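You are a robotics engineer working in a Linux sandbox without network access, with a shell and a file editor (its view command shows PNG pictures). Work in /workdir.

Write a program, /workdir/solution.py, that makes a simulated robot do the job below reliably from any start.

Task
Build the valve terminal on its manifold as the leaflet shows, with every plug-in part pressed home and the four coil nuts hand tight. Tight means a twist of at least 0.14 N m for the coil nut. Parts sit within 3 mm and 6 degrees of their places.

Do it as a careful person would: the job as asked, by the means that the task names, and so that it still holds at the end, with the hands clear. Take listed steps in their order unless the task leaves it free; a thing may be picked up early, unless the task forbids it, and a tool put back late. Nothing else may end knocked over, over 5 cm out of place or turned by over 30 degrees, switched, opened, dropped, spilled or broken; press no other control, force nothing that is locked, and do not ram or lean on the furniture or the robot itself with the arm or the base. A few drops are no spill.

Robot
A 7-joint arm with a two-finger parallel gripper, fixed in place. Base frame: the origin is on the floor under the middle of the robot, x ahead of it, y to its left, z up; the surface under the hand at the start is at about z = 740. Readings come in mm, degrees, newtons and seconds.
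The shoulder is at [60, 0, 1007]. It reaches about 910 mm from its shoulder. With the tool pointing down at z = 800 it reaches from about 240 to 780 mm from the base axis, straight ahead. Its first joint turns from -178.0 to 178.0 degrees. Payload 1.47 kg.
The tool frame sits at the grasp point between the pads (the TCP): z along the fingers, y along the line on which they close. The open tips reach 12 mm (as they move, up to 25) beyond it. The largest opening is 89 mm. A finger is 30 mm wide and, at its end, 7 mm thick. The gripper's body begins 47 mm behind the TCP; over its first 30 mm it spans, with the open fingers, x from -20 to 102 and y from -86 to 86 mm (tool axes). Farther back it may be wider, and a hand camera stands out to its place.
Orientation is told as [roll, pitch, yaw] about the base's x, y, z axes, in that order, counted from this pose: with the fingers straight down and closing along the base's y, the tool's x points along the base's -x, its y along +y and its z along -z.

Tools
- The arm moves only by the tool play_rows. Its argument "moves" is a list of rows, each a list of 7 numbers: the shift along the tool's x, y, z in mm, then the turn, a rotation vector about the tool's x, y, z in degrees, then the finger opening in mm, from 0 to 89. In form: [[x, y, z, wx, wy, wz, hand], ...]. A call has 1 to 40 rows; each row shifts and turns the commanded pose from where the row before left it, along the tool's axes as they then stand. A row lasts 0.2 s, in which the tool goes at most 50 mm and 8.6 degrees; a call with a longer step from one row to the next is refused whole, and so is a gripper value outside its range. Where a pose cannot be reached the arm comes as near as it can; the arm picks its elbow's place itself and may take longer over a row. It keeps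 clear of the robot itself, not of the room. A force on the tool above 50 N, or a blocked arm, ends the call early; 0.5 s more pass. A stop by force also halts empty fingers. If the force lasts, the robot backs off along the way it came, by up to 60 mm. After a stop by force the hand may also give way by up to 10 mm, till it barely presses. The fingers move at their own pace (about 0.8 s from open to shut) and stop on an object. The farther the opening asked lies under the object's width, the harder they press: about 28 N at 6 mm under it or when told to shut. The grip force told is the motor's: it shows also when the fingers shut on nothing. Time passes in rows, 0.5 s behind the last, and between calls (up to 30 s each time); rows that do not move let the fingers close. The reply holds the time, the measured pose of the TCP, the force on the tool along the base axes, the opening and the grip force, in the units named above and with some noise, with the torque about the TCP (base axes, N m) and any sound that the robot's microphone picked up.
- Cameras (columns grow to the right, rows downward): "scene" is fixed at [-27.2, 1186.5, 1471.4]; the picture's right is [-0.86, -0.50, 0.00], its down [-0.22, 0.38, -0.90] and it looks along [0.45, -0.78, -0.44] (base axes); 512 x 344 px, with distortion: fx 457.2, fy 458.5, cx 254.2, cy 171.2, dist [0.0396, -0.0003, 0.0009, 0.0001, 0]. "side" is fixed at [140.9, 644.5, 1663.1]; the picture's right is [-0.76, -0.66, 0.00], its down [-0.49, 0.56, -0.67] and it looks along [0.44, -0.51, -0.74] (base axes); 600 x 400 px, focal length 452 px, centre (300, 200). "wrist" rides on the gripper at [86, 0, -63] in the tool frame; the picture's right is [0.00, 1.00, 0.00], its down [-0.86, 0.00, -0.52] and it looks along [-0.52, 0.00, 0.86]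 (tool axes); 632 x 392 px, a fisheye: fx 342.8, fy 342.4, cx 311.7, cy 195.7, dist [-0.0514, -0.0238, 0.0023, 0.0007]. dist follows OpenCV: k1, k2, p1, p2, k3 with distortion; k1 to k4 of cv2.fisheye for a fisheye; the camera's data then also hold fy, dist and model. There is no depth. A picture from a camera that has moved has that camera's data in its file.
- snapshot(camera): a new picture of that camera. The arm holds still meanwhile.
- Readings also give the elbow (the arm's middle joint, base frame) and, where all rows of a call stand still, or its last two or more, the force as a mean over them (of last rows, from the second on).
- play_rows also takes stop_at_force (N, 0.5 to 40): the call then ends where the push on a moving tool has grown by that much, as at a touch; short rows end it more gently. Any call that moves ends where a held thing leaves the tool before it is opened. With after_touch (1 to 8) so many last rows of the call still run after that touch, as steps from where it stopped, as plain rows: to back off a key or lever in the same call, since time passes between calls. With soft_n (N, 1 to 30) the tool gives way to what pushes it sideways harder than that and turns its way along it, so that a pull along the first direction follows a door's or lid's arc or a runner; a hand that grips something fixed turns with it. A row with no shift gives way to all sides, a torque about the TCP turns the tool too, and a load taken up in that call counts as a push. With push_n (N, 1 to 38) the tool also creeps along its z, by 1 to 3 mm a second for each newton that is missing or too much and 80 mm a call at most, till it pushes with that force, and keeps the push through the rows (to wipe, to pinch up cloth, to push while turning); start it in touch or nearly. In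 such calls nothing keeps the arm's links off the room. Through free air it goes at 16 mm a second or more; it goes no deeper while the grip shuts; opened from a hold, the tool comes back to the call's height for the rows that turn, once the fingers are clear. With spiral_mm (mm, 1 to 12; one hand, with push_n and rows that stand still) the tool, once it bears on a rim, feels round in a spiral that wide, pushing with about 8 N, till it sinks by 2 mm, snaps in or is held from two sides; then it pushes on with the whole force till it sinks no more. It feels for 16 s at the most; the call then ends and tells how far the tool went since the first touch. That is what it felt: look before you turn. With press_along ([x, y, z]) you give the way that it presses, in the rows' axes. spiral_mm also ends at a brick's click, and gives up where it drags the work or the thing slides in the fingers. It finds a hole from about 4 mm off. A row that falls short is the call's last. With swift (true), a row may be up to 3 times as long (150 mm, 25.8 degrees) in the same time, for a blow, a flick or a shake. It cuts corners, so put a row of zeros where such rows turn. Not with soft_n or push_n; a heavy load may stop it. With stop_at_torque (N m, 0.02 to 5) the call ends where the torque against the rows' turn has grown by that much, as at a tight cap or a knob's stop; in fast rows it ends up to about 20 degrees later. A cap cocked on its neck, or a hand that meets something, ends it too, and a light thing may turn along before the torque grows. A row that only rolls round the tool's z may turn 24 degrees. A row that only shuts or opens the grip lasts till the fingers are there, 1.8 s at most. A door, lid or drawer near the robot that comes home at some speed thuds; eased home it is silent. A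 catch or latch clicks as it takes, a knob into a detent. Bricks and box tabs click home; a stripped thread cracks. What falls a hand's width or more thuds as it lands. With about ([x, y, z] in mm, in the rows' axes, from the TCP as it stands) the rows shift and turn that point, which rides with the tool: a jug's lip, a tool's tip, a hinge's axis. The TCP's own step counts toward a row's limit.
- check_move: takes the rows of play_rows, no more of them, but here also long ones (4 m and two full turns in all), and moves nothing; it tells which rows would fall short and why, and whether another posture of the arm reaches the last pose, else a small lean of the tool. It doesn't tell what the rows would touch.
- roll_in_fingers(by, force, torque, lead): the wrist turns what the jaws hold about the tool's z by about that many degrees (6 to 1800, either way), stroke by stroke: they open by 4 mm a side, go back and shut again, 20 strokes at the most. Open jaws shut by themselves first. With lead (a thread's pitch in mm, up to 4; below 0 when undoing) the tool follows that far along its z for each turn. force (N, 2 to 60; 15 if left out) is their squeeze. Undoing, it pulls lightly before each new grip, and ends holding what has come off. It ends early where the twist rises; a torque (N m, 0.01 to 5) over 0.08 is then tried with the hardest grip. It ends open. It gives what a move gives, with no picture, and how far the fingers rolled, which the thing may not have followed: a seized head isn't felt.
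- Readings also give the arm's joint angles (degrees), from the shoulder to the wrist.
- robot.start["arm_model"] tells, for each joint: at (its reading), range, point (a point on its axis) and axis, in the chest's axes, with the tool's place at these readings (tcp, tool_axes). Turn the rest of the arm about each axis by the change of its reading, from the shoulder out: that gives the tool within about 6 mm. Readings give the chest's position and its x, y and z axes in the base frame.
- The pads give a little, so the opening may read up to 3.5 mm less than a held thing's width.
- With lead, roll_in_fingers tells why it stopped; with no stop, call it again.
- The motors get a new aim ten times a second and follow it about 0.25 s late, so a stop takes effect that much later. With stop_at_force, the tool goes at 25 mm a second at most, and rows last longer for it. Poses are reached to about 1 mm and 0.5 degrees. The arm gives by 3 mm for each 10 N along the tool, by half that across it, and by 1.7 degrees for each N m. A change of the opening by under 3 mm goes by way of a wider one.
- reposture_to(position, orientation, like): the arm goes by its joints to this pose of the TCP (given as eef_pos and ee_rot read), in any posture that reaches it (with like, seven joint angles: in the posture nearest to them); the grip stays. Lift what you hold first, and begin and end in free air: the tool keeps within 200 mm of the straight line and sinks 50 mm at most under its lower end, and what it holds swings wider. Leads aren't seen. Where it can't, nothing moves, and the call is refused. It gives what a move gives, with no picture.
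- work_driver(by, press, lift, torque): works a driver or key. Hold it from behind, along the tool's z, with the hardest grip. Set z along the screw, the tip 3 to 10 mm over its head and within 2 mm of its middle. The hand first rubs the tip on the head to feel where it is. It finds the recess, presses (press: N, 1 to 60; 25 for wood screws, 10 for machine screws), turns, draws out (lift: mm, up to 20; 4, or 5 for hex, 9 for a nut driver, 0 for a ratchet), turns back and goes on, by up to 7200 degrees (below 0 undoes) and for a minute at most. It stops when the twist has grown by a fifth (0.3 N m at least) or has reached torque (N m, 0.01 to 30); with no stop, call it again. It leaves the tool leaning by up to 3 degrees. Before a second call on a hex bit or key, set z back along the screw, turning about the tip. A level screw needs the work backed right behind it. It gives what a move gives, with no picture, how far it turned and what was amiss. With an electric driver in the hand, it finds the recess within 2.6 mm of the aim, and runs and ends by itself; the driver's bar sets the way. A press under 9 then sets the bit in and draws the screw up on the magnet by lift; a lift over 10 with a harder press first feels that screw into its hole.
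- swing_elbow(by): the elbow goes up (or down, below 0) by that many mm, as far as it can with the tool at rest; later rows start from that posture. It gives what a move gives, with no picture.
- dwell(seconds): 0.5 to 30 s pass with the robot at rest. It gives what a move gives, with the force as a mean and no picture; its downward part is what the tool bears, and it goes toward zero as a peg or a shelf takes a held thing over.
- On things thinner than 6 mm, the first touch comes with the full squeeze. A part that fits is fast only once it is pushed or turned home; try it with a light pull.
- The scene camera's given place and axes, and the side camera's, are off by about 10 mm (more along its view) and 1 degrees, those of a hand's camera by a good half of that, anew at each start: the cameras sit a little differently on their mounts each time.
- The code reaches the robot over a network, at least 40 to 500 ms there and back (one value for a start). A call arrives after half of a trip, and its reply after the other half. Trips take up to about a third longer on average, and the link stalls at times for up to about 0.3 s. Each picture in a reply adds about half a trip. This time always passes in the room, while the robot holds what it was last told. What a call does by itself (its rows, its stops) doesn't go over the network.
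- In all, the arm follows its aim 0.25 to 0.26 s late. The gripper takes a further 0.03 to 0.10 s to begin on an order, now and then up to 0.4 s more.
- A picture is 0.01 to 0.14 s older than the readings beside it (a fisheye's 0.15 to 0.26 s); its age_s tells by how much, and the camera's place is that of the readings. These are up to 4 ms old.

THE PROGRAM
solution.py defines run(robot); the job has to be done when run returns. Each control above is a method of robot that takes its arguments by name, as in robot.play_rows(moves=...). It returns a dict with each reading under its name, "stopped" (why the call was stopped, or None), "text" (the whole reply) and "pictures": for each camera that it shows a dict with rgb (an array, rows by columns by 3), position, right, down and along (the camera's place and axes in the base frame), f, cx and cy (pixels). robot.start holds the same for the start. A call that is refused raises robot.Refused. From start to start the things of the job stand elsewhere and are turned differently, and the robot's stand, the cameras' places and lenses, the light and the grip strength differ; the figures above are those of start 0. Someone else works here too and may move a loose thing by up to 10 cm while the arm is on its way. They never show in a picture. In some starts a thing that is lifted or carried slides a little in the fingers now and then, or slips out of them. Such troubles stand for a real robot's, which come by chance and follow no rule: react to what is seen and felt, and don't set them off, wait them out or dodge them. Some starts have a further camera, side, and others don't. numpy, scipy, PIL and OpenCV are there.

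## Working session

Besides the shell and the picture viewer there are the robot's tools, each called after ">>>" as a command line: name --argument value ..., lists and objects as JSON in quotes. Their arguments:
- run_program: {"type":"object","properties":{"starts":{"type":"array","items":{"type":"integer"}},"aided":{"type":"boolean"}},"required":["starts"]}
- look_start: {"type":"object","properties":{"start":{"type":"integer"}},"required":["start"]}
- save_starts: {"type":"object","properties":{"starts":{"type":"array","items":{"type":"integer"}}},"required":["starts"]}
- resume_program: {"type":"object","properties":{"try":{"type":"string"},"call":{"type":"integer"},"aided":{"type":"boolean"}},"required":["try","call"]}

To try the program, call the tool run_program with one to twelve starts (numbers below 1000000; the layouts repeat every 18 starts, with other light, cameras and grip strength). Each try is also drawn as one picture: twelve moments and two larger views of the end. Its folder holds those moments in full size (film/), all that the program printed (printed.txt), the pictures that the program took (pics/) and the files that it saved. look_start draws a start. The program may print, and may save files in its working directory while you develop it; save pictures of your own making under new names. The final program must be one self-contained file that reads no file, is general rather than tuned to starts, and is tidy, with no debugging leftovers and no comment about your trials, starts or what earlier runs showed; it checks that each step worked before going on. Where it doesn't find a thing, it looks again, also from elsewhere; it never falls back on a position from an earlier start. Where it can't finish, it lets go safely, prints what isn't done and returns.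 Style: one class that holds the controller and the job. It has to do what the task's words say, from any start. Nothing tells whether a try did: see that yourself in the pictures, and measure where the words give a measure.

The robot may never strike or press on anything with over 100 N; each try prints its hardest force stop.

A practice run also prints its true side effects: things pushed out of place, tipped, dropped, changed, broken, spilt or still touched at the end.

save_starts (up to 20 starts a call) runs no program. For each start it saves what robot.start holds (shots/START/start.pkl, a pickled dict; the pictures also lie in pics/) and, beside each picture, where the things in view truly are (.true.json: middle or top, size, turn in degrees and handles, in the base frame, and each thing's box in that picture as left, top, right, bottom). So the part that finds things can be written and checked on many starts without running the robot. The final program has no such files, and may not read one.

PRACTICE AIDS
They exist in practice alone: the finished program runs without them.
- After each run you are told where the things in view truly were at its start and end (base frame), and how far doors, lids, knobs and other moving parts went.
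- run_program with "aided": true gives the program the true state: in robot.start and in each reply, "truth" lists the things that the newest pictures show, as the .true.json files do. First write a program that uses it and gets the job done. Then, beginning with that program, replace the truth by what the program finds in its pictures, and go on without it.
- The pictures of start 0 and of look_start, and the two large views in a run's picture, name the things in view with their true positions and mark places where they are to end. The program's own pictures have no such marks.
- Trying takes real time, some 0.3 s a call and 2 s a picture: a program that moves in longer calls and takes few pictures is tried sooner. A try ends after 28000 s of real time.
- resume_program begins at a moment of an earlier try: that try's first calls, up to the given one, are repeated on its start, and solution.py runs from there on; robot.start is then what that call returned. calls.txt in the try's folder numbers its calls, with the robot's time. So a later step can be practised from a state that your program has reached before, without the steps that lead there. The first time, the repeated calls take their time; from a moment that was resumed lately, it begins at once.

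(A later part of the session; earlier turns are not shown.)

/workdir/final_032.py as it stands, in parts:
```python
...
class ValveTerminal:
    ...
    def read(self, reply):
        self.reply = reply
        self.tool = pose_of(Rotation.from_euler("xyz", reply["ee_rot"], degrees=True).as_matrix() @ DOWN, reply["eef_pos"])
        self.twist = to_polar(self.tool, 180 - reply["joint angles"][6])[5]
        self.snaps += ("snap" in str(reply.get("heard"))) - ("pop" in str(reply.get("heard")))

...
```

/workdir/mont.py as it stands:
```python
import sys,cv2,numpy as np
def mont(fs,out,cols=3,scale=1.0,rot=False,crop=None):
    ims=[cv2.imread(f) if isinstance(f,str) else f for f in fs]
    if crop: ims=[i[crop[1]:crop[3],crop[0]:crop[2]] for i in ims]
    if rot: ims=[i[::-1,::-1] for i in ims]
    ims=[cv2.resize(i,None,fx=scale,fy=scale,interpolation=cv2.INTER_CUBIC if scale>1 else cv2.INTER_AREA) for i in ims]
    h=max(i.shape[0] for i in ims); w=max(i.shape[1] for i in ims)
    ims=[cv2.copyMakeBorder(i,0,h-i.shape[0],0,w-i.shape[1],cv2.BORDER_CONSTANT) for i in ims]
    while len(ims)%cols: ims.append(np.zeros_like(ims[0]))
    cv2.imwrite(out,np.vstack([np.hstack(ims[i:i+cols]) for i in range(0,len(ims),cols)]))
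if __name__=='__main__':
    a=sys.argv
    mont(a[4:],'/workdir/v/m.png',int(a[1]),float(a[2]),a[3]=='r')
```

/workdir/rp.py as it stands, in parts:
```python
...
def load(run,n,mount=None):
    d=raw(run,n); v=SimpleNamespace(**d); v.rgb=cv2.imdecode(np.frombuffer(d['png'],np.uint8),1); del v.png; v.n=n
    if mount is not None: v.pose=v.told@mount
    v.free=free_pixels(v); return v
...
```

```bash
cd /workdir && sed -n 1300,1673p solution.py
```

```text
            self.loose += find_parts(views, self.missing(), places, floor, blinds, self.loose, 0.75, propped=True)

    def others(self, thing):
        return [other for other in [make_thing(MANIFOLD_OUTLINE, self.manifold)] + self.built + self.loose if other is not thing]

    def confirm(self, part):
        """Whether a picture shows the part where it is believed to lie; if so its pose is refined."""
        view, others = self.look(), self.others(part)
        steps = grid(np.arange(-4, 5), np.arange(-4, 5), [0], [0], [0], np.arange(-6, 7, 2))
        support = seek_edges(part.shape, part.pose, view, steps, np.eye(3), others) - 0.004 * norm(steps, axis=1)
        start = nudged(part.shape, part.pose, steps[support.argmax()])
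        pose, met, _ = fit_edges(part.shape, start, [view], (2, 2, 0.01, 0.01, 0.01, 3), (4, 3, 3), others)
        self.rate([view])
        rate, _ = agreement(make_thing(part.shape, pose), [view])
        if met + rate / 200 < 0.5 or rate < 0:
            return False
        part.pose = pose
        return True

    def look_in_hand(self):
        """Measures how the part sits between the fingers; one that has slid or turned much is held badly."""
        view, shape, closing = self.look(), self.held.part.shape, self.tool[:3, 1]
        pose, level = self.tool @ inv(self.held.hold), unit(np.cross(UP, closing))
        axes = np.c_[level, closing, np.cross(level, closing)]
        steps = grid(np.arange(-7, 8), [0], np.arange(-4, 25), [0], np.arange(-25, 26, 2.5), [0])
        support = seek_edges(shape, pose, view, steps, axes) - 0.04 * np.sqrt(norm(steps * (3, 0, 0.25, 0, 0.5, 0), axis=1))
        step = steps[support.argmax()]
        pose, met, _ = fit_edges(shape, nudged(shape, pose, step, axes), [view], (0.3, 0.1, 0.3, 0.1, 1, 0.1), (5, 4, 3), axes=axes)
        if met > 0.35:
            self.held.hold = inv(pose) @ self.tool
            self.held.badly |= norm(step[:3]) > (3.5 if self.held.part.kind == "nut" else 7) or abs(step[4]) > 12

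    def inspect(self, goal):
        """How high a part stands over its goal; inf if it is not seen there from any side."""
        height = np.inf
        for twist in (np.clip(self.twist, 40, 320), 90, 180, 270):
            for view in self.looks(self.ring(middle_of(goal), [twist], 165)) if height > 2 else ():
                self.rate([view])
                height = min(height, height_over(goal, view, self.others(goal)))
        return height

    def sits(self, goal):
        """Whether a part is seen in its place; one that stands high is pressed home first."""
        height = self.inspect(goal)
        if 2.5 < height < np.inf:
            self.press(goal)
            height = self.inspect(goal)
        return height < (np.inf if goal.kind == "nut" else 2.5)

    def review(self, goals):
        """Looks whether built parts are still in their places; those that are not will be built in again."""
        self.view = None
        for goal in sorted(goals, key=lambda goal: goal.place[1] - goal.place[2] / 100):
            if self.view is None or height_over(goal, self.view, self.others(goal)) > 2:
                goal.done = self.sits(goal)

    # ------------------------------------------------------------ handling parts

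    def plan_grasps(self, parts, goal):
        """Grasps of any of the parts, best first; skewed ones only where no straight one fits."""
        terrains = [(part, self.terrain(part)) for part in parts]
        grasps = [grasp for part, terrain in terrains for grasp in grasps_of(part, terrain, goal)]
        if len(grasps) < 20 and not parts[0].shape.round:
            grasps += [grasp for part, terrain in terrains for skew in (12, -12, 24, -24, 36, -36) for grasp in grasps_of(part, terrain, goal, skew)]
        return sorted(grasps, key=lambda grasp: grasp.cost)

    def reachable_grasp(self, grasps):
        """The first of the grasps that the arm reaches, with the poses that lead over it."""
        terrain, refused = self.terrain(), []
        for grasp in grasps:
            if len(refused) < 12 and all(norm(turn_of(inv(grasp.tool) @ tool)) > 12 for tool in refused):
                self.opening = max(grasp.opening, 50)
                poses = self.route_to(self.hover(grasp.tool, terrain, self.opening, 70), terrain, shifted(grasp.tool, 50 * UP), grasp.tool)
                if poses is not None:
                    return grasp, poses
                refused.append(grasp.tool)
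        raise RuntimeError("the arm reaches no grasp")

    def pick(self, grasps):
        """Looks at a part once more from close by, grasps it and lifts it."""
        grasp, poses = self.reachable_grasp(grasps)
        part, before = grasp.part, grasp.part.pose
        self.follow(poses)
        if not self.confirm(part):
            self.look_round(middle_of(part))
            raise RuntimeError("it is not where it was")
        moved = middle_of(part) - apply(before, part.shape.middle)[0]
        tool = shifted(grasp.tool, moved) if part.shape.round and abs(before[2, 2]) > 0.9 else part.pose @ inv(before) @ grasp.tool
        approach = unit(UP - tool[:3, 1] * tool[2, 1])
        self.opening = grasp.opening
        over = shifted(tool, 20 * approach + (max(self.aim[2, 3] - tool[2, 3], 60) - 20) * UP)
        self.move(over)
        self.settle_at(over)
        self.move(shifted(tool, 20 * approach), tool, stop_at_force=6)
        if norm((self.tool - tool)[:3, 3]) < 4:
            self.set_fingers(0)
        width = self.reply["width"]
        if not grasp.width - 4.5 < width < grasp.span + 2.5 or self.opening > 0:
            self.set_fingers(grasp.opening)
            self.rise(80)
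            self.look_round(middle_of(part))
            raise RuntimeError("the fingers did not close on it")
        error, grasp.badly = inv(tool) @ self.tool, width > grasp.width + 2.5
        grasp.hold = grasp.hold @ pose_of(turn(turn_of(error) * LEFT), error[:3, 3] * (1, 0, 1))
        if grasp.badly:  # held across its corners, as it lay
            grasp.hold, grasp.width = inv(part.pose) @ self.tool, round(width)
        self.loose = [other for other in self.loose if other is not part]
        self.held = grasp
        self.move(shifted(self.aim, 15 * UP), step=6)

    def release(self):
        width, self.held = self.held.width, None
        self.ease_off(min(width + RELEASE, 89))

    def park(self):
        """Sets the held part down on a bare place."""
        terrain, grasp = self.terrain(), self.held
        for spot in open_spots(terrain, self.manifold, self.tool[:3, 3])[:200:20]:
            cost, pose = parking(terrain, grasp, spot)
            if np.isfinite(cost) and self.route_to(shifted(pose @ grasp.hold, 70 * UP), terrain):
                break
        self.travel(shifted(pose @ grasp.hold, 70 * UP), terrain)
        self.look_in_hand()
        tool = pose @ grasp.hold
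        self.settle_at(shifted(tool, 60 * UP))
        if not self.move(shifted(tool, 4 * UP), stop_at_force=3):
            self.move(shifted(tool, -8 * UP), step=1, stop_at_force=1.5)
        self.loose.append(make_thing(grasp.part.shape, pose, grasp.part.kind))
        self.release()
        self.rise(70)
        if grasp.badly or grasp.part.shape.twins:
            self.look_round(spot)

    def touch(self, tool, terrain):
        """Brings the closed finger tips to just over a pose."""
        self.opening = 0
        self.travel(self.hover(tool, terrain, 0, 30), terrain)
        self.settle_at(shifted(tool, (self.aim[2, 3] - tool[2, 3]) * UP))
        self.move(shifted(tool, 2 * UP), stop_at_force=3)

    def drag(self, part):
        """Slides a boxed-in part into the open, with the closed finger tips pressed on its top."""
        cost, tool, way = dragging(self.terrain(part), part)
        if np.isfinite(cost):
            self.touch(tool, self.terrain())
            self.push_down(5)
            self.push_down(5, 20, 2.5 * way, stop_at_force=15)
            self.rise(70)
        self.look_round(middle_of(part) + 25 * way)

    def pose_for(self, goal, terrain):
        """The tool's pose with the held part at its goal, or None if it needs another hold."""
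        cost, tool = placing(terrain, self.held, goal)
        return tool if np.isfinite(cost) and not self.held.badly else None

    def bring_over(self, goal):
        """Takes the held part to just over where it enters; gives the tool's pose at the goal, or None if it needs another hold."""
        terrain, entry, is_nut = self.terrain(), self.held.part.shape.entry, self.held.part.kind == "nut"
        tool = self.pose_for(goal, terrain)
        if tool is not None:
            self.travel(shifted(tool, (entry + 40) * UP), terrain)
            self.look_in_hand()
            tool = self.pose_for(goal, terrain)
        if tool is not None:
            self.travel(shifted(tool, (entry + 40) * UP), terrain)
            touched = self.move(shifted(tool, (entry + 8) * UP), stop_at_force=3) or self.settle_at(shifted(tool, (entry + 2.5) * UP), stop_at_force=3)
            if touched and (not is_nut or self.comes_off()):
                self.withdraw("it touched something too soon")
        return tool

    def withdraw(self, reason):
        self.held.badly = True
        self.rise(45)
        self.fail(reason)

    def plug_in(self, tool):
        """Feels the held part onto its pins, stem or port and pushes it home."""
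        entry, force, snaps = self.held.part.shape.entry, 8 if self.held.part.kind == "coil" else 13, self.snaps
        self.push_down(force, 12, spiral_mm=4)
        if self.snaps <= snaps:
            self.push_down(force, soft_n=2)
        if self.snaps <= snaps and self.tool[2, 3] - tool[2, 3] > max(entry - 8, 3):
            self.withdraw("it did not go in")
        self.release()
        self.rise(60)

    def press(self, thing, other_end=False):
        """Presses a built part home with the closed finger tips, on its highest point or at its other end."""
        terrain, skin = self.terrain(), thing.shape.skin
        top = apply(thing.pose, skin[skin[:, 2] > skin[:, 2].max() - 1].mean(0) * (-1.3 if other_end else 1))[0]
        top[2] = height_at(terrain, top, 8)
        self.touch(pose_of(self.manifold[:3, :3] @ turn(180 * UP) @ DOWN, top + tip_depth(0) * UP), terrain)
        self.push_down(16, soft_n=2)
        self.rise(50)

    def press_home(self, goal):
        """Presses the plug-in parts, from the goal outward, till all are heard to be home; always the valve under a new nut."""
        for nearness, thing in enumerate(sorted(self.plugged, key=lambda thing: norm(np.subtract(thing.place, goal.place)[:2]))):
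            if self.snaps < len(self.plugged) or (goal.kind == "nut" and nearness == 0):
                self.press(thing)
            if self.snaps < len(self.plugged) and not thing.shape.round:
                self.press(thing, other_end=True)

    def roll(self, degrees, step, axis=UP, **options):
        count = int(abs(degrees) / step) + 1
        return self.play([np.r_[0, 0, 0, axis * degrees / count]] * count + [STILL] * 2, **options)

    def comes_off(self):
        """Lifts the held nut off its stem; one that has caught the thread holds back or bears the valve, and is put back."""
        holds_back = self.move(shifted(self.aim, 12 * UP), step=1, stop_at_force=3)
        self.play([STILL] * 5)
        if holds_back or self.reply["mean force"][2] < -1.1:
            self.push_down(5)
            return False
        return True

    def turn_nut_over(self):
        """Takes away a held nut that has slid past the thread: it takes it from one side only."""
        flip, middle = turn(180 * LEFT), PARTS["nut"].middle
        self.held.hold, self.held.badly = pose_of(flip, middle - flip @ middle) @ self.held.hold, False
        self.rise(45)
        raise RuntimeError("it is upside down")

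    def start_nut(self, tool):
        """Gives the held nut its first turn, about its own axis; it has caught the thread if it sinks a little."""
        nut = inv(self.held.hold)
        self.push_down(3, 6)
        touching = self.tool[2, 3]
        self.roll(310, 8.3, -nut[:3, 2], about=nut[:3, 3].tolist(), push_n=3, press_along=(-nut[:3, 2]).tolist(), stop_at_torque=0.1)
        if self.tool[2, 3] - tool[2, 3] < 2 and self.comes_off():
            self.turn_nut_over()
        if touching - self.tool[2, 3] < 0.4 and self.comes_off():
            self.withdraw("it did not catch the thread")
        self.held = None
        self.ease_off(NUT_CLEAR)

    def regrip_nut(self, nut, twist, opening):
        """Takes a new hold of a nut on its thread, with the finger tips well above the coil."""
        tool = upright_tool(nut.pose[:3, 3] + (6 + tip_depth(22)) * UP, twist)
        self.move(upright_tool(tool[:3, 3], self.twist))
        self.roll(self.twist - twist, 23)
        self.settle_at(tool)
        self.set_fingers(opening)
        if abs(self.reply["width"] - 21.5) > 3:
            self.set_fingers(NUT_CLEAR)
            self.rise(60)
            self.fail("it is not on its thread")

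    def tighten(self, nut):
        """Runs a started nut down with a light grip, then tightens it slowly with a firm one."""
        seated = False
        for _ in range(12):
            self.regrip_nut(nut, 200 if seated else 345, 0 if seated else 17.3)
            resists = self.roll(94, 2.5, stop_at_torque=TIGHT) if seated else self.roll(330, 23, push_n=3, stop_at_torque=0.08)
            if seated and resists:
                self.roll(8, 0.5, stop_at_torque=TIGHT + 0.05)  # a little more, as far as the grip holds
                self.ease_off(NUT_CLEAR)
                self.rise(60)
                return
            self.ease_off(NUT_CLEAR)
            seated = resists
        self.regrip_nut(nut, 180, 0)
        self.held = SimpleNamespace(part=nut, hold=inv(nut.pose) @ self.tool, width=22, most_lean=0, badly=False)
        if self.comes_off():
            self.turn_nut_over()
        self.release()
        self.rise(60)
        self.fail("it does not get tight")

    # ------------------------------------------------------------ the steps

    def fetch(self, goal):
        """Picks up a part that has fallen on the manifold, or else one for the goal; makes room round it if need be."""
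        self.unwind(self.terrain(), 80)
        strays = [part for part in self.loose if part.kind and inside(OVER_DECK, apply(inv(self.manifold), middle_of(part)))[0]]
        parts = strays[:1] or [part for part in self.loose if part.kind == goal.kind]
        grasps = self.plan_grasps(parts, goal.pose if parts[0].kind == goal.kind else None)
        part = grasps[0].part if grasps else parts[0]
        self.tried.append(part)
        if sum(overlap(part, other) for other in self.tried) > 4:
            self.tried = []
            self.survey(mistaken=[part])
        elif grasps:
            self.pick(grasps)
            self.tried = []
        else:
            self.drag(part)

    def build_in(self, goal):
        """Builds the held part in; one that is not next or needs another hold is only set down."""
        tool = self.bring_over(goal.pose) if self.held.part.kind == goal.kind else None
        if tool is None:
            self.park()
            return
        if goal.kind == "nut":
            self.start_nut(tool)
        else:
            self.plug_in(tool)
        self.secure(goal)

    def secure(self, goal):
        """Tightens or presses home a part that has been put in its place, and looks whether it sits there."""
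        if goal.kind == "nut":
            self.tighten(goal)
        goal.done = True
        self.press_home(goal)
        goal.done = self.sits(goal)
        if not goal.done:
            self.look_round(middle_of(goal))
            raise RuntimeError("it does not sit in its place")
        self.snaps = min(self.snaps, len(self.plugged))

    def recover(self):
        """Looks what has become of the parts round the last mishap; one may have fallen into its place."""
        place, goal = self.mishaps[-1], self.unbuilt[0]
        self.mishaps = [other for other in self.mishaps if norm((other - place)[:2]) > 30]
        self.review([thing for thing in self.built if norm((middle_of(thing) - place)[:2]) < 75])
        if goal is self.unbuilt[0] and norm((middle_of(goal) - place)[:2]) < 40 and self.inspect(goal) < 11:
            self.set_fingers(NUT_CLEAR)
            self.travel(upright_tool(middle_of(goal) + 75 * UP, 345), self.terrain())
            self.secure(goal)
        else:
            self.look_round(place)

    def advance(self, goal):
        """Does the next thing that the goal calls for."""
        if self.held:
            self.build_in(goal)
        elif self.mishaps:
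            self.recover()
        elif self.missing() - self.unfound or not any(part.kind == goal.kind for part in self.loose):
            self.survey()
        else:
            self.fetch(goal)
        if not self.unbuilt:
            self.review(self.goals)

    def build(self):
        self.find_manifold()
        tries = Counter()
        while self.unbuilt:
            goal = self.unbuilt[0]
            tries[goal.place] += 1
            if tries[goal.place] > 40 or self.surveys > 9:
                raise RuntimeError(f"the {goal.kind} could not be built in")
            try:
                self.advance(goal)
            except (RuntimeError, ValueError, self.robot.Refused) as trouble:
                print(f"{goal.kind}: {trouble}")
        if self.snaps < len(self.plugged):
            print("Not done: all parts are in their places, but one was not heard to snap home.")

    def let_go(self):
        """Sets down what the hand still holds, on a bare place or else right below, and takes the hand clear."""
        for _ in range(3):
            with contextlib.suppress(RuntimeError, self.robot.Refused):
                if self.held:
                    self.park()
        with contextlib.suppress(RuntimeError):
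            if self.held:
                self.move(shifted(self.aim, (self.manifold[2, 3] - self.aim[2, 3]) * UP), stop_at_force=2)
                self.release()
        self.rise(60)

    def run(self):
        try:
            self.build()
        except Exception as trouble:
            print(f"Stopped, as {trouble}. Not done: {', '.join(goal.kind for goal in self.unbuilt)}.")
        self.let_go()


def run(robot):
    ValveTerminal(robot).run()
```

```bash
cd /workdir && export OMP_NUM_THREADS=1; ls runs/032_start4022/pics | grep json | awk -F_ '{print $1}' | sort -n | awk '$1>520 && $1<680' | tr '\n' ' '; echo; grep -n snapshot runs/032_start4022/calls.txt | awk '{print $1}' | cut -d: -f1 | awk '$1>520 && $1<700' | tr '\n' ' '; echo; python3 - <<'E'
import json,glob,numpy as np
fs=sorted(glob.glob('runs/032_start4022/pics/*_wrist.json'),key=lambda f:int(f.split('/')[-1].split('_')[0]))
print(json.load(open(fs[30])).keys())
for i,f in enumerate(fs):
    n=int(f.split('/')[-1].split('_')[0])
    if 480<n<670:
        d=json.load(open(f)); R=np.c_[d['right'],d['down'],d['along']]
        z=R@np.array([0,-0.52,0.86]); x=R@np.array([0,-0.86,-0.52]); tcp=np.array(d['position'])-86*x+63*z
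        print(i,n,tcp.round(0),z.round(2))
E
```

```text
535 538 546 612 615 629 632 635 638 642 656 659 662 665 669 672 675 678 
558 561 574 577 580 583 587 600 603 606 609 613 616 619 622 625 628 631 634 637 640 643 646 649 652 655 658 661 664 667 670 673 676 679 682 685 688 691 694 697 
dict_keys(['position', 'right', 'down', 'along', 'f', 'cx', 'cy', 'fy', 'dist', 'model', 'age_s'])
63 535 [549. 131. 904.] [-0.   -0.02 -1.  ]
64 538 [387. -37. 837.] [-0. -0. -1.]
65 546 [552.  37. 904.] [-0.  0. -1.]
66 612 [547.  40. 905.] [ 0.   -0.01 -1.01]
67 615 [ 683. -384.  838.] [ 0.15 -0.35 -0.93]
68 629 [ 596. -384.  887.] [-0.07  0.01 -1.  ]
69 632 [ 604. -407.  881.] [ 0.07  0.01 -1.  ]
70 635 [ 582. -434.  881.] [ 0.01 -0.06 -1.  ]
71 638 [ 559. -433.  886.] [-0.02  0.07 -1.  ]
72 642 [ 416. -482.  831.] [ 0.28 -0.41 -0.87]
73 656 [ 344. -369.  887.] [-0.01  0.11 -1.  ]
74 659 [ 374. -387.  887.] [-0.08  0.02 -1.  ]
75 662 [ 405. -360.  887.] [-0.01  0.07 -1.  ]
76 665 [ 392. -327.  887.] [-0.1   0.03 -1.  ]
77 669 [304. 629. 911.] [-0.25  0.44 -0.87]
```

```bash
cd /workdir && P=runs/032_start4022/pics; python3 mont.py 3 0.8 n $P/615_wrist.png $P/629_wrist.png $P/635_wrist.png $P/642_wrist.png $P/656_wrist.png $P/662_wrist.png; sed -n 755,775p runs/032_start4022/calls.txt >/dev/null; awk '$3!="check_move"{n++; if(n>=612&&n<=657) printf "%d:%d %s %s; ", n,$1,$2,$3}' runs/032_start4022/calls.txt; echo; sed -n 845,868p solution.py; sed -n 995,1015p solution.py
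```

```text
612:612 1051.3 s; 613:613 1051.3 s; 614:614 1051.5 s; 615:615 1054.0 s; 616:616 1054.1 s; 617:617 1054.2 s; 618:618 1056.8 s; 619:619 1056.8 s; 620:620 1057.0 s; 621:621 1059.5 s; 622:622 1059.6 s; 623:623 1059.7 s; 624:624 1062.5 s; 625:625 1062.5 s; 626:626 1062.6 s; 627:627 1065.6 s; 628:628 1065.7 s; 629:629 1065.8 s; 630:630 1068.5 s; 631:631 1068.6 s; 632:632 1068.7 s; 633:633 1071.3 s; 634:634 1071.4 s; 635:635 1071.5 s; 636:636 1074.0 s; 637:637 1074.1 s; 638:638 1074.2 s; 639:639 1078.6 s; 640:640 1078.7 s; 641:641 1078.8 s; 642:642 1081.3 s; 643:643 1081.4 s; 644:644 1081.5 s; 645:645 1084.1 s; 646:646 1084.1 s; 647:647 1084.2 s; 648:648 1086.8 s; 649:649 1086.9 s; 650:650 1087.0 s; 651:651 1089.6 s; 652:652 1089.6 s; 653:653 1089.8 s; 654:654 1092.3 s; 655:655 1092.4 s; 656:656 1092.5 s; 657:657 1095.0 s; 
def headroom(terrain, tools, opening, load=np.zeros((0, 3))):
    """How far the hand may sink and still travel safely, also over parts not yet seen and with a load that slides."""
    points = np.concatenate([apply(tools, hand_points(opening, opening)[0][::3]), apply(tools, load) - 22 * UP], 1)
    gaps = gap_under(terrain, points, 20) - 24, body_gap(terrain, tools, opening, opening, 20) - 15, points[..., 2].min(1) - terrain.bench - 68
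    return np.min(gaps, 0)


def routes(terrain, start, twist, goal, opening, load):
    """Ways straight up, round the robot clear of everything, and straight down; the best one first."""
    first, last = to_polar(start, twist), to_polar(goal)
    change = last - first
    steps = max(norm(change[:3] * (first[1] / 57, 1, 1)) / 40, (abs(change[0] + change[5]) + norm(change[3:5])) / 7.5)
    shares, ways = np.linspace(0, 1, min(int(steps) + 2, 34)), []
    for inward in (0, 60, 120, 200) if steps > 3 else (0,):
        polar = first + shares[:, None] * change
        polar[:, 1] -= inward * np.sin(np.pi * shares)
        poses = np.array([from_polar(*values) for values in polar])
        safe = np.pad(polar[:, 2] - headroom(terrain, poses, opening, load), 1, "edge")
        safe = np.max([safe[:-2], safe[1:-1], safe[2:]], 0)
        poses[:, 2, 3] = polar[:, 2].clip(np.minimum(np.maximum.accumulate(safe), np.maximum.accumulate(safe[::-1])[::-1]))
        ways.append((safe.max() + inward / 3 + 50 * (stretch(poses).max() - FULL_STRETCH).clip(0), [start, poses[0], *poses, poses[-1], goal]))
    return [poses for _, poses in sorted(ways, key=lambda way: way[0])]


def open_spots(terrain, manifold, near):
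    """Bare places on the bench in easy reach, those with the most room round them first."""
    room = cv2.distanceTransform(np.uint8(terrain.layers[0] == 0), cv2.DIST_L2, 3)
    spots = apply(manifold, grid(np.arange(-200, 180, 20), np.arange(-460, 461, 20), [0]))
    radius = norm((spots - SHOULDER)[:, :2], axis=1)
    worth = room[cells_of(spots)].clip(0, 90) - (abs(radius - 480) - 90).clip(0) - 0.05 * norm(spots - near, axis=1)
    return spots[np.argsort(-worth)]


def parking(terrain, grasp, spot):
    """The cost of setting a held part down at the spot, upright or else with its top toward the robot, and its pose there."""
    shape = grasp.part.shape
    poses = spins(shape, resting(shape, lying_axes(shape), spot))
    tools, tops = poses @ grasp.hold, poses[:, :3, 2]
    costs = strain(tools) + 6 * abs(tools[:, 2, 1]) + awkwardness(shape, angle(tops, UP)) + tops @ unit((spot - SHOULDER) * (1, 1, 0))
    best = np.argsort(costs)[:80]
    costs = costs[best] + np.min([tightness(terrain, shifted(tools[best], drop * UP), grasp.width, grasp.width + RELEASE) + drop / 2
                                  for drop in (1, 4, 8)], 0)
    return costs.min(), poses[best[costs.argmin()]]
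```

View /workdir/v/m.png

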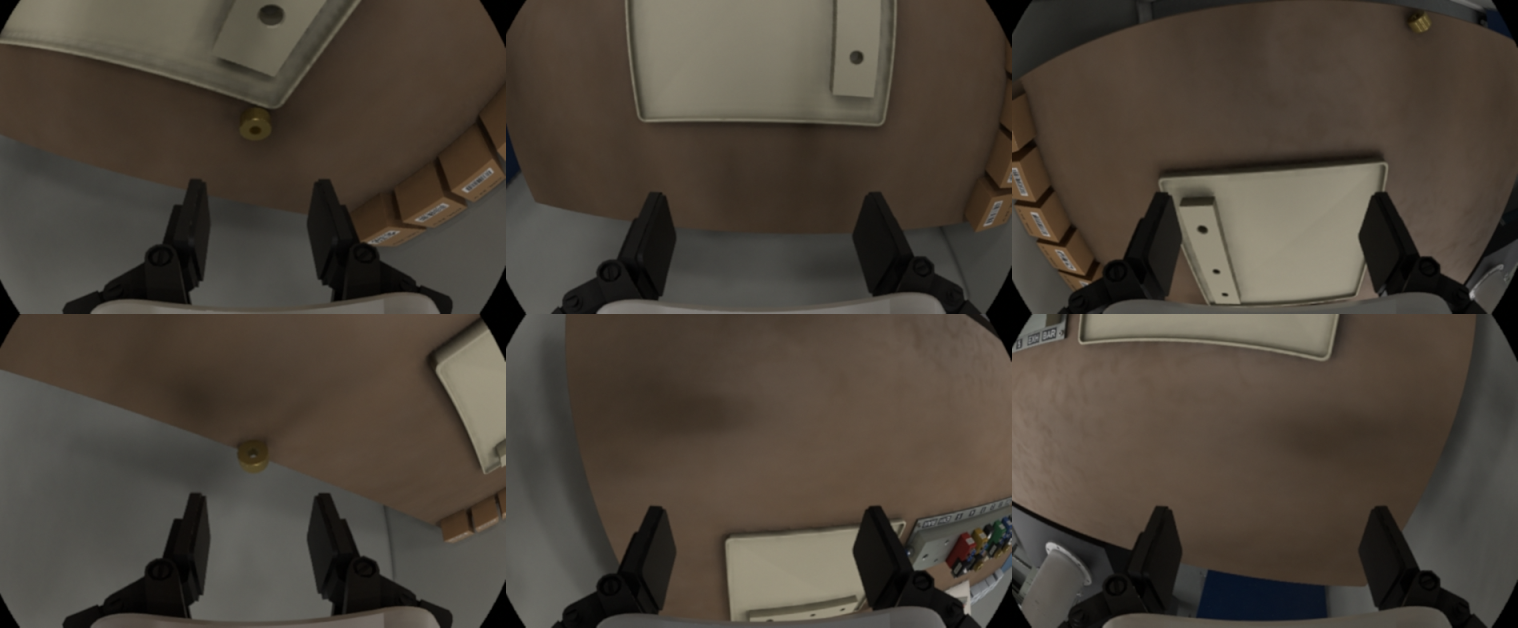

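```bash
cd /workdir; cat > solution.py <<'E'
def run(robot):
    s = robot.start
    print({k: s.get(k) for k in ("time_s", "eef_pos", "ee_rot", "width", "finger_force", "stopped", "heard")})
    for _ in range(2):
        r = robot.dwell(seconds=1)
        print({k: r.get(k) for k in ("time_s", "width", "heard")})
        for cam in ("wrist", "scene"):
            p = robot.snapshot(camera=cam)
            print(cam, [t for t in p.get("truth", []) if "nut" in str(t)][-4:] if isinstance(p.get("truth"), list) else str(p.get("truth"))[:600])
E
```

```text
(no output)
```

>>> resume_program --try "032_start4022" --call 595 --aided true

```text
start 4022: the program ran to its end; ended at 1019 s after 6 calls; force stops 0; side effects: vt nut on the floor; picture: runs/033_start4022/film.png
truly, at the start (base frame, mm): solenoid coil middle [439.0, 18.0, 753.0], turned 110.0 degrees; solenoid coil middle [551.0, -447.0, 753.0], turned -161.0 degrees; solenoid coil middle [473.0, -132.0, 756.0], turned 179.0 degrees; solenoid coil middle [671.0, -48.0, 753.0], turned -32.0 degrees; air valve middle [578.0, 384.0, 772.0], turned 58.0 degrees; coil nut middle [385.0, -37.0, 746.0], turned -64.0 degrees; air valve middle [609.0, 597.0, 768.0], turned -55.0 degrees; coil nut middle [389.0, -365.0, 746.0], turned -141.0 degrees; air valve middle [709.0, 73.0, 768.0], turned -69.0 degrees; coil nut middle [693.0, -412.0, 746.0], turned -81.0 degrees; air valve middle [591.0, 469.0, 772.0], turned 33.0 degrees; coil nut middle [621.0, -98.0, 746.0], turned -87.0 degrees; blanking plate middle [619.0, 261.0, 750.0], turned -69.0 degrees; bus module middle [382.0, 384.0, 766.0], turned -93.0 degrees; silencer middle [836.0, -166.0, 764.0], turned -86.0 degrees; silencer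 middle [672.0, 7.0, 764.0], turned 28.0 degrees
truly, at the end (base frame, mm): solenoid coil middle [554.0, 37.0, 809.0], turned -91.0 degrees; solenoid coil middle [553.0, 175.0, 809.0], turned -91.0 degrees; solenoid coil middle [554.0, -8.0, 809.0], turned -90.0 degrees; solenoid coil middle [553.0, 130.0, 809.0], turned -91.0 degrees; air valve middle [534.0, 176.0, 802.0], turned -91.0 degrees; coil nut middle [549.0, 38.0, 828.0], turned 127.0 degrees; air valve middle [534.0, 130.0, 802.0], turned -91.0 degrees; coil nut middle [549.0, 130.0, 828.0], turned -93.0 degrees; air valve middle [534.0, 38.0, 802.0], turned -91.0 degrees; air valve middle [534.0, -8.0, 802.0], turned -90.0 degrees; coil nut middle [549.0, 176.0, 828.0], turned 54.0 degrees; blanking plate middle [534.0, 84.0, 784.0], turned -90.0 degrees; bus module middle [534.0, 225.0, 800.0], turned -90.0 degrees; silencer middle [672.0, 7.0, 764.0], turned 28.0 degrees; pressure gauge middle [702.0, -112.0, 762.0], turned 69.0 degrees; kitting tray middle [584.0, -270.0, 750.0], turned -90.0 degrees
{'time_s': 1015.8, 'eef_pos': [373.7, -355.9, 857.4], 'ee_rot': [2.2, 59.6, 92.7], 'width': 0.0, 'finger_force': 22.1, 'stopped': 'stopped in row 38: the held thing left the tool; the commanded pose is now the measured one', 'heard': None}
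{'time_s': 1017.4, 'width': 0.0, 'heard': 'thud, thud'}
wrist [{'name': 'coil nut', 'centre': [549.0, 38.0, 828.0], 'size': [22.0, 22.0, 12.0], 'yaw': 127.0, 'tilt': 0, 'foot_top_z': [822.0, 834.0]}, {'name': 'coil nut', 'centre': [549.0, 130.0, 828.0], 'size': [22.0, 22.0, 12.0], 'yaw': -93.0, 'tilt': 0, 'foot_top_z': [822.0, 834.0]}, {'name': 'coil nut', 'centre': [549.0, 176.0, 828.0], 'size': [22.0, 22.0, 12.0], 'yaw': 54.0, 'tilt': 0, 'foot_top_z': [822.0, 834.0]}]
scene [{'name': 'coil nut', 'centre': [549.0, 38.0, 828.0], 'size': [22.0, 22.0, 12.0], 'yaw': 127.0, 'tilt': 0, 'foot_top_z': [822.0, 834.0]}, {'name': 'coil nut', 'centre': [549.0, 130.0, 828.0], 'size': [22.0, 22.0, 12.0], 'yaw': -93.0, 'tilt': 0, 'foot_top_z': [822.0, 834.0]}, {'name': 'coil nut', 'centre': [549.0, 176.0, 828.0], 'size': [22.0, 22.0, 12.0], 'yaw': 54.0, 'tilt': 0, 'foot_top_z': [822.0, 834.0]}]
{'time_s': 1019.2, 'width': 0.0, 'heard': None}
wrist [{'name': 'coil nut', 'centre': [549.0, 38.0, 828.0], 'size': [22.0, 22.0, 12.0], 'yaw': 127.0, 'tilt': 0, 'foot_top_z': [822.0, 834.0]}, {'name': 'coil nut', 'centre': [549.0, 130.0, 828.0], 'size': [22.0, 22.0, 12.0], 'yaw': -93.0, 'tilt': 0, 'foot_top_z': [822.0, 834.0]}, {'name': 'coil nut', 'centre': [549.0, 176.0, 828.0], 'size': [22.0, 22.0, 12.0], 'yaw': 54.0, 'tilt': 0, 'foot_top_z': [822.0, 834.0]}]
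scene [{'name': 'coil nut', 'centre': [549.0, 38.0, 828.0], 'size': [22.0, 22.0, 12.0], 'yaw': 127.0, 'tilt': 0, 'foot_top_z': [822.0, 834.0]}, {'name': 'coil nut', 'centre': [549.0, 130.0, 828.0], 'size': [22.0, 22.0, 12.0], 'yaw': -93.0, 'tilt': 0, 'foot_top_z': [822.0, 834.0]}, {'name': 'coil nut', 'centre': [549.0, 176.0, 828.0], 'size': [22.0, 22.0, 12.0], 'yaw': 54.0, 'tilt': 0, 'foot_top_z': [822.0, 834.0]}]
```

```bash
cd /workdir && cp final_032.py solution.py && cmp solution.py final_032.py && echo restored; cmp solution.py runs/032_start4023/solution.py && echo "same as the version run in 032"; python3 -c "import ast;ast.parse(open('solution.py').read());print('parses')"; grep -nE "open\(|pickle|np\.load|imwrite|imread|truth" solution.py; for s in $(seq 4012 4023); do echo "$s: $(tr '\n' '|' < runs/032_start$s/printed.txt)"; done
```

```text
restored
same as the version run in 032
parses
4012: blanking plate: the fingers did not close on it|
4013: 
4014: bus module: it slipped out of the fingers|nut: it slipped out of the fingers|
4015: coil: it slipped out of the fingers|
4016: 
4017: coil: the fingers did not close on it|coil: it slipped out of the fingers|silencer: it slipped out of the fingers|silencer: the arm does not get there|
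4018: coil: the fingers did not close on it|
4019: coil: it slipped out of the fingers|
4020: 
4021: bus module: the fingers did not close on it|
4022: nut: it slipped out of the fingers|nut: it slipped out of the fingers|Stopped, as the nut could not be built in. Not done: nut, silencer, silencer, gauge.|
4023: 
```

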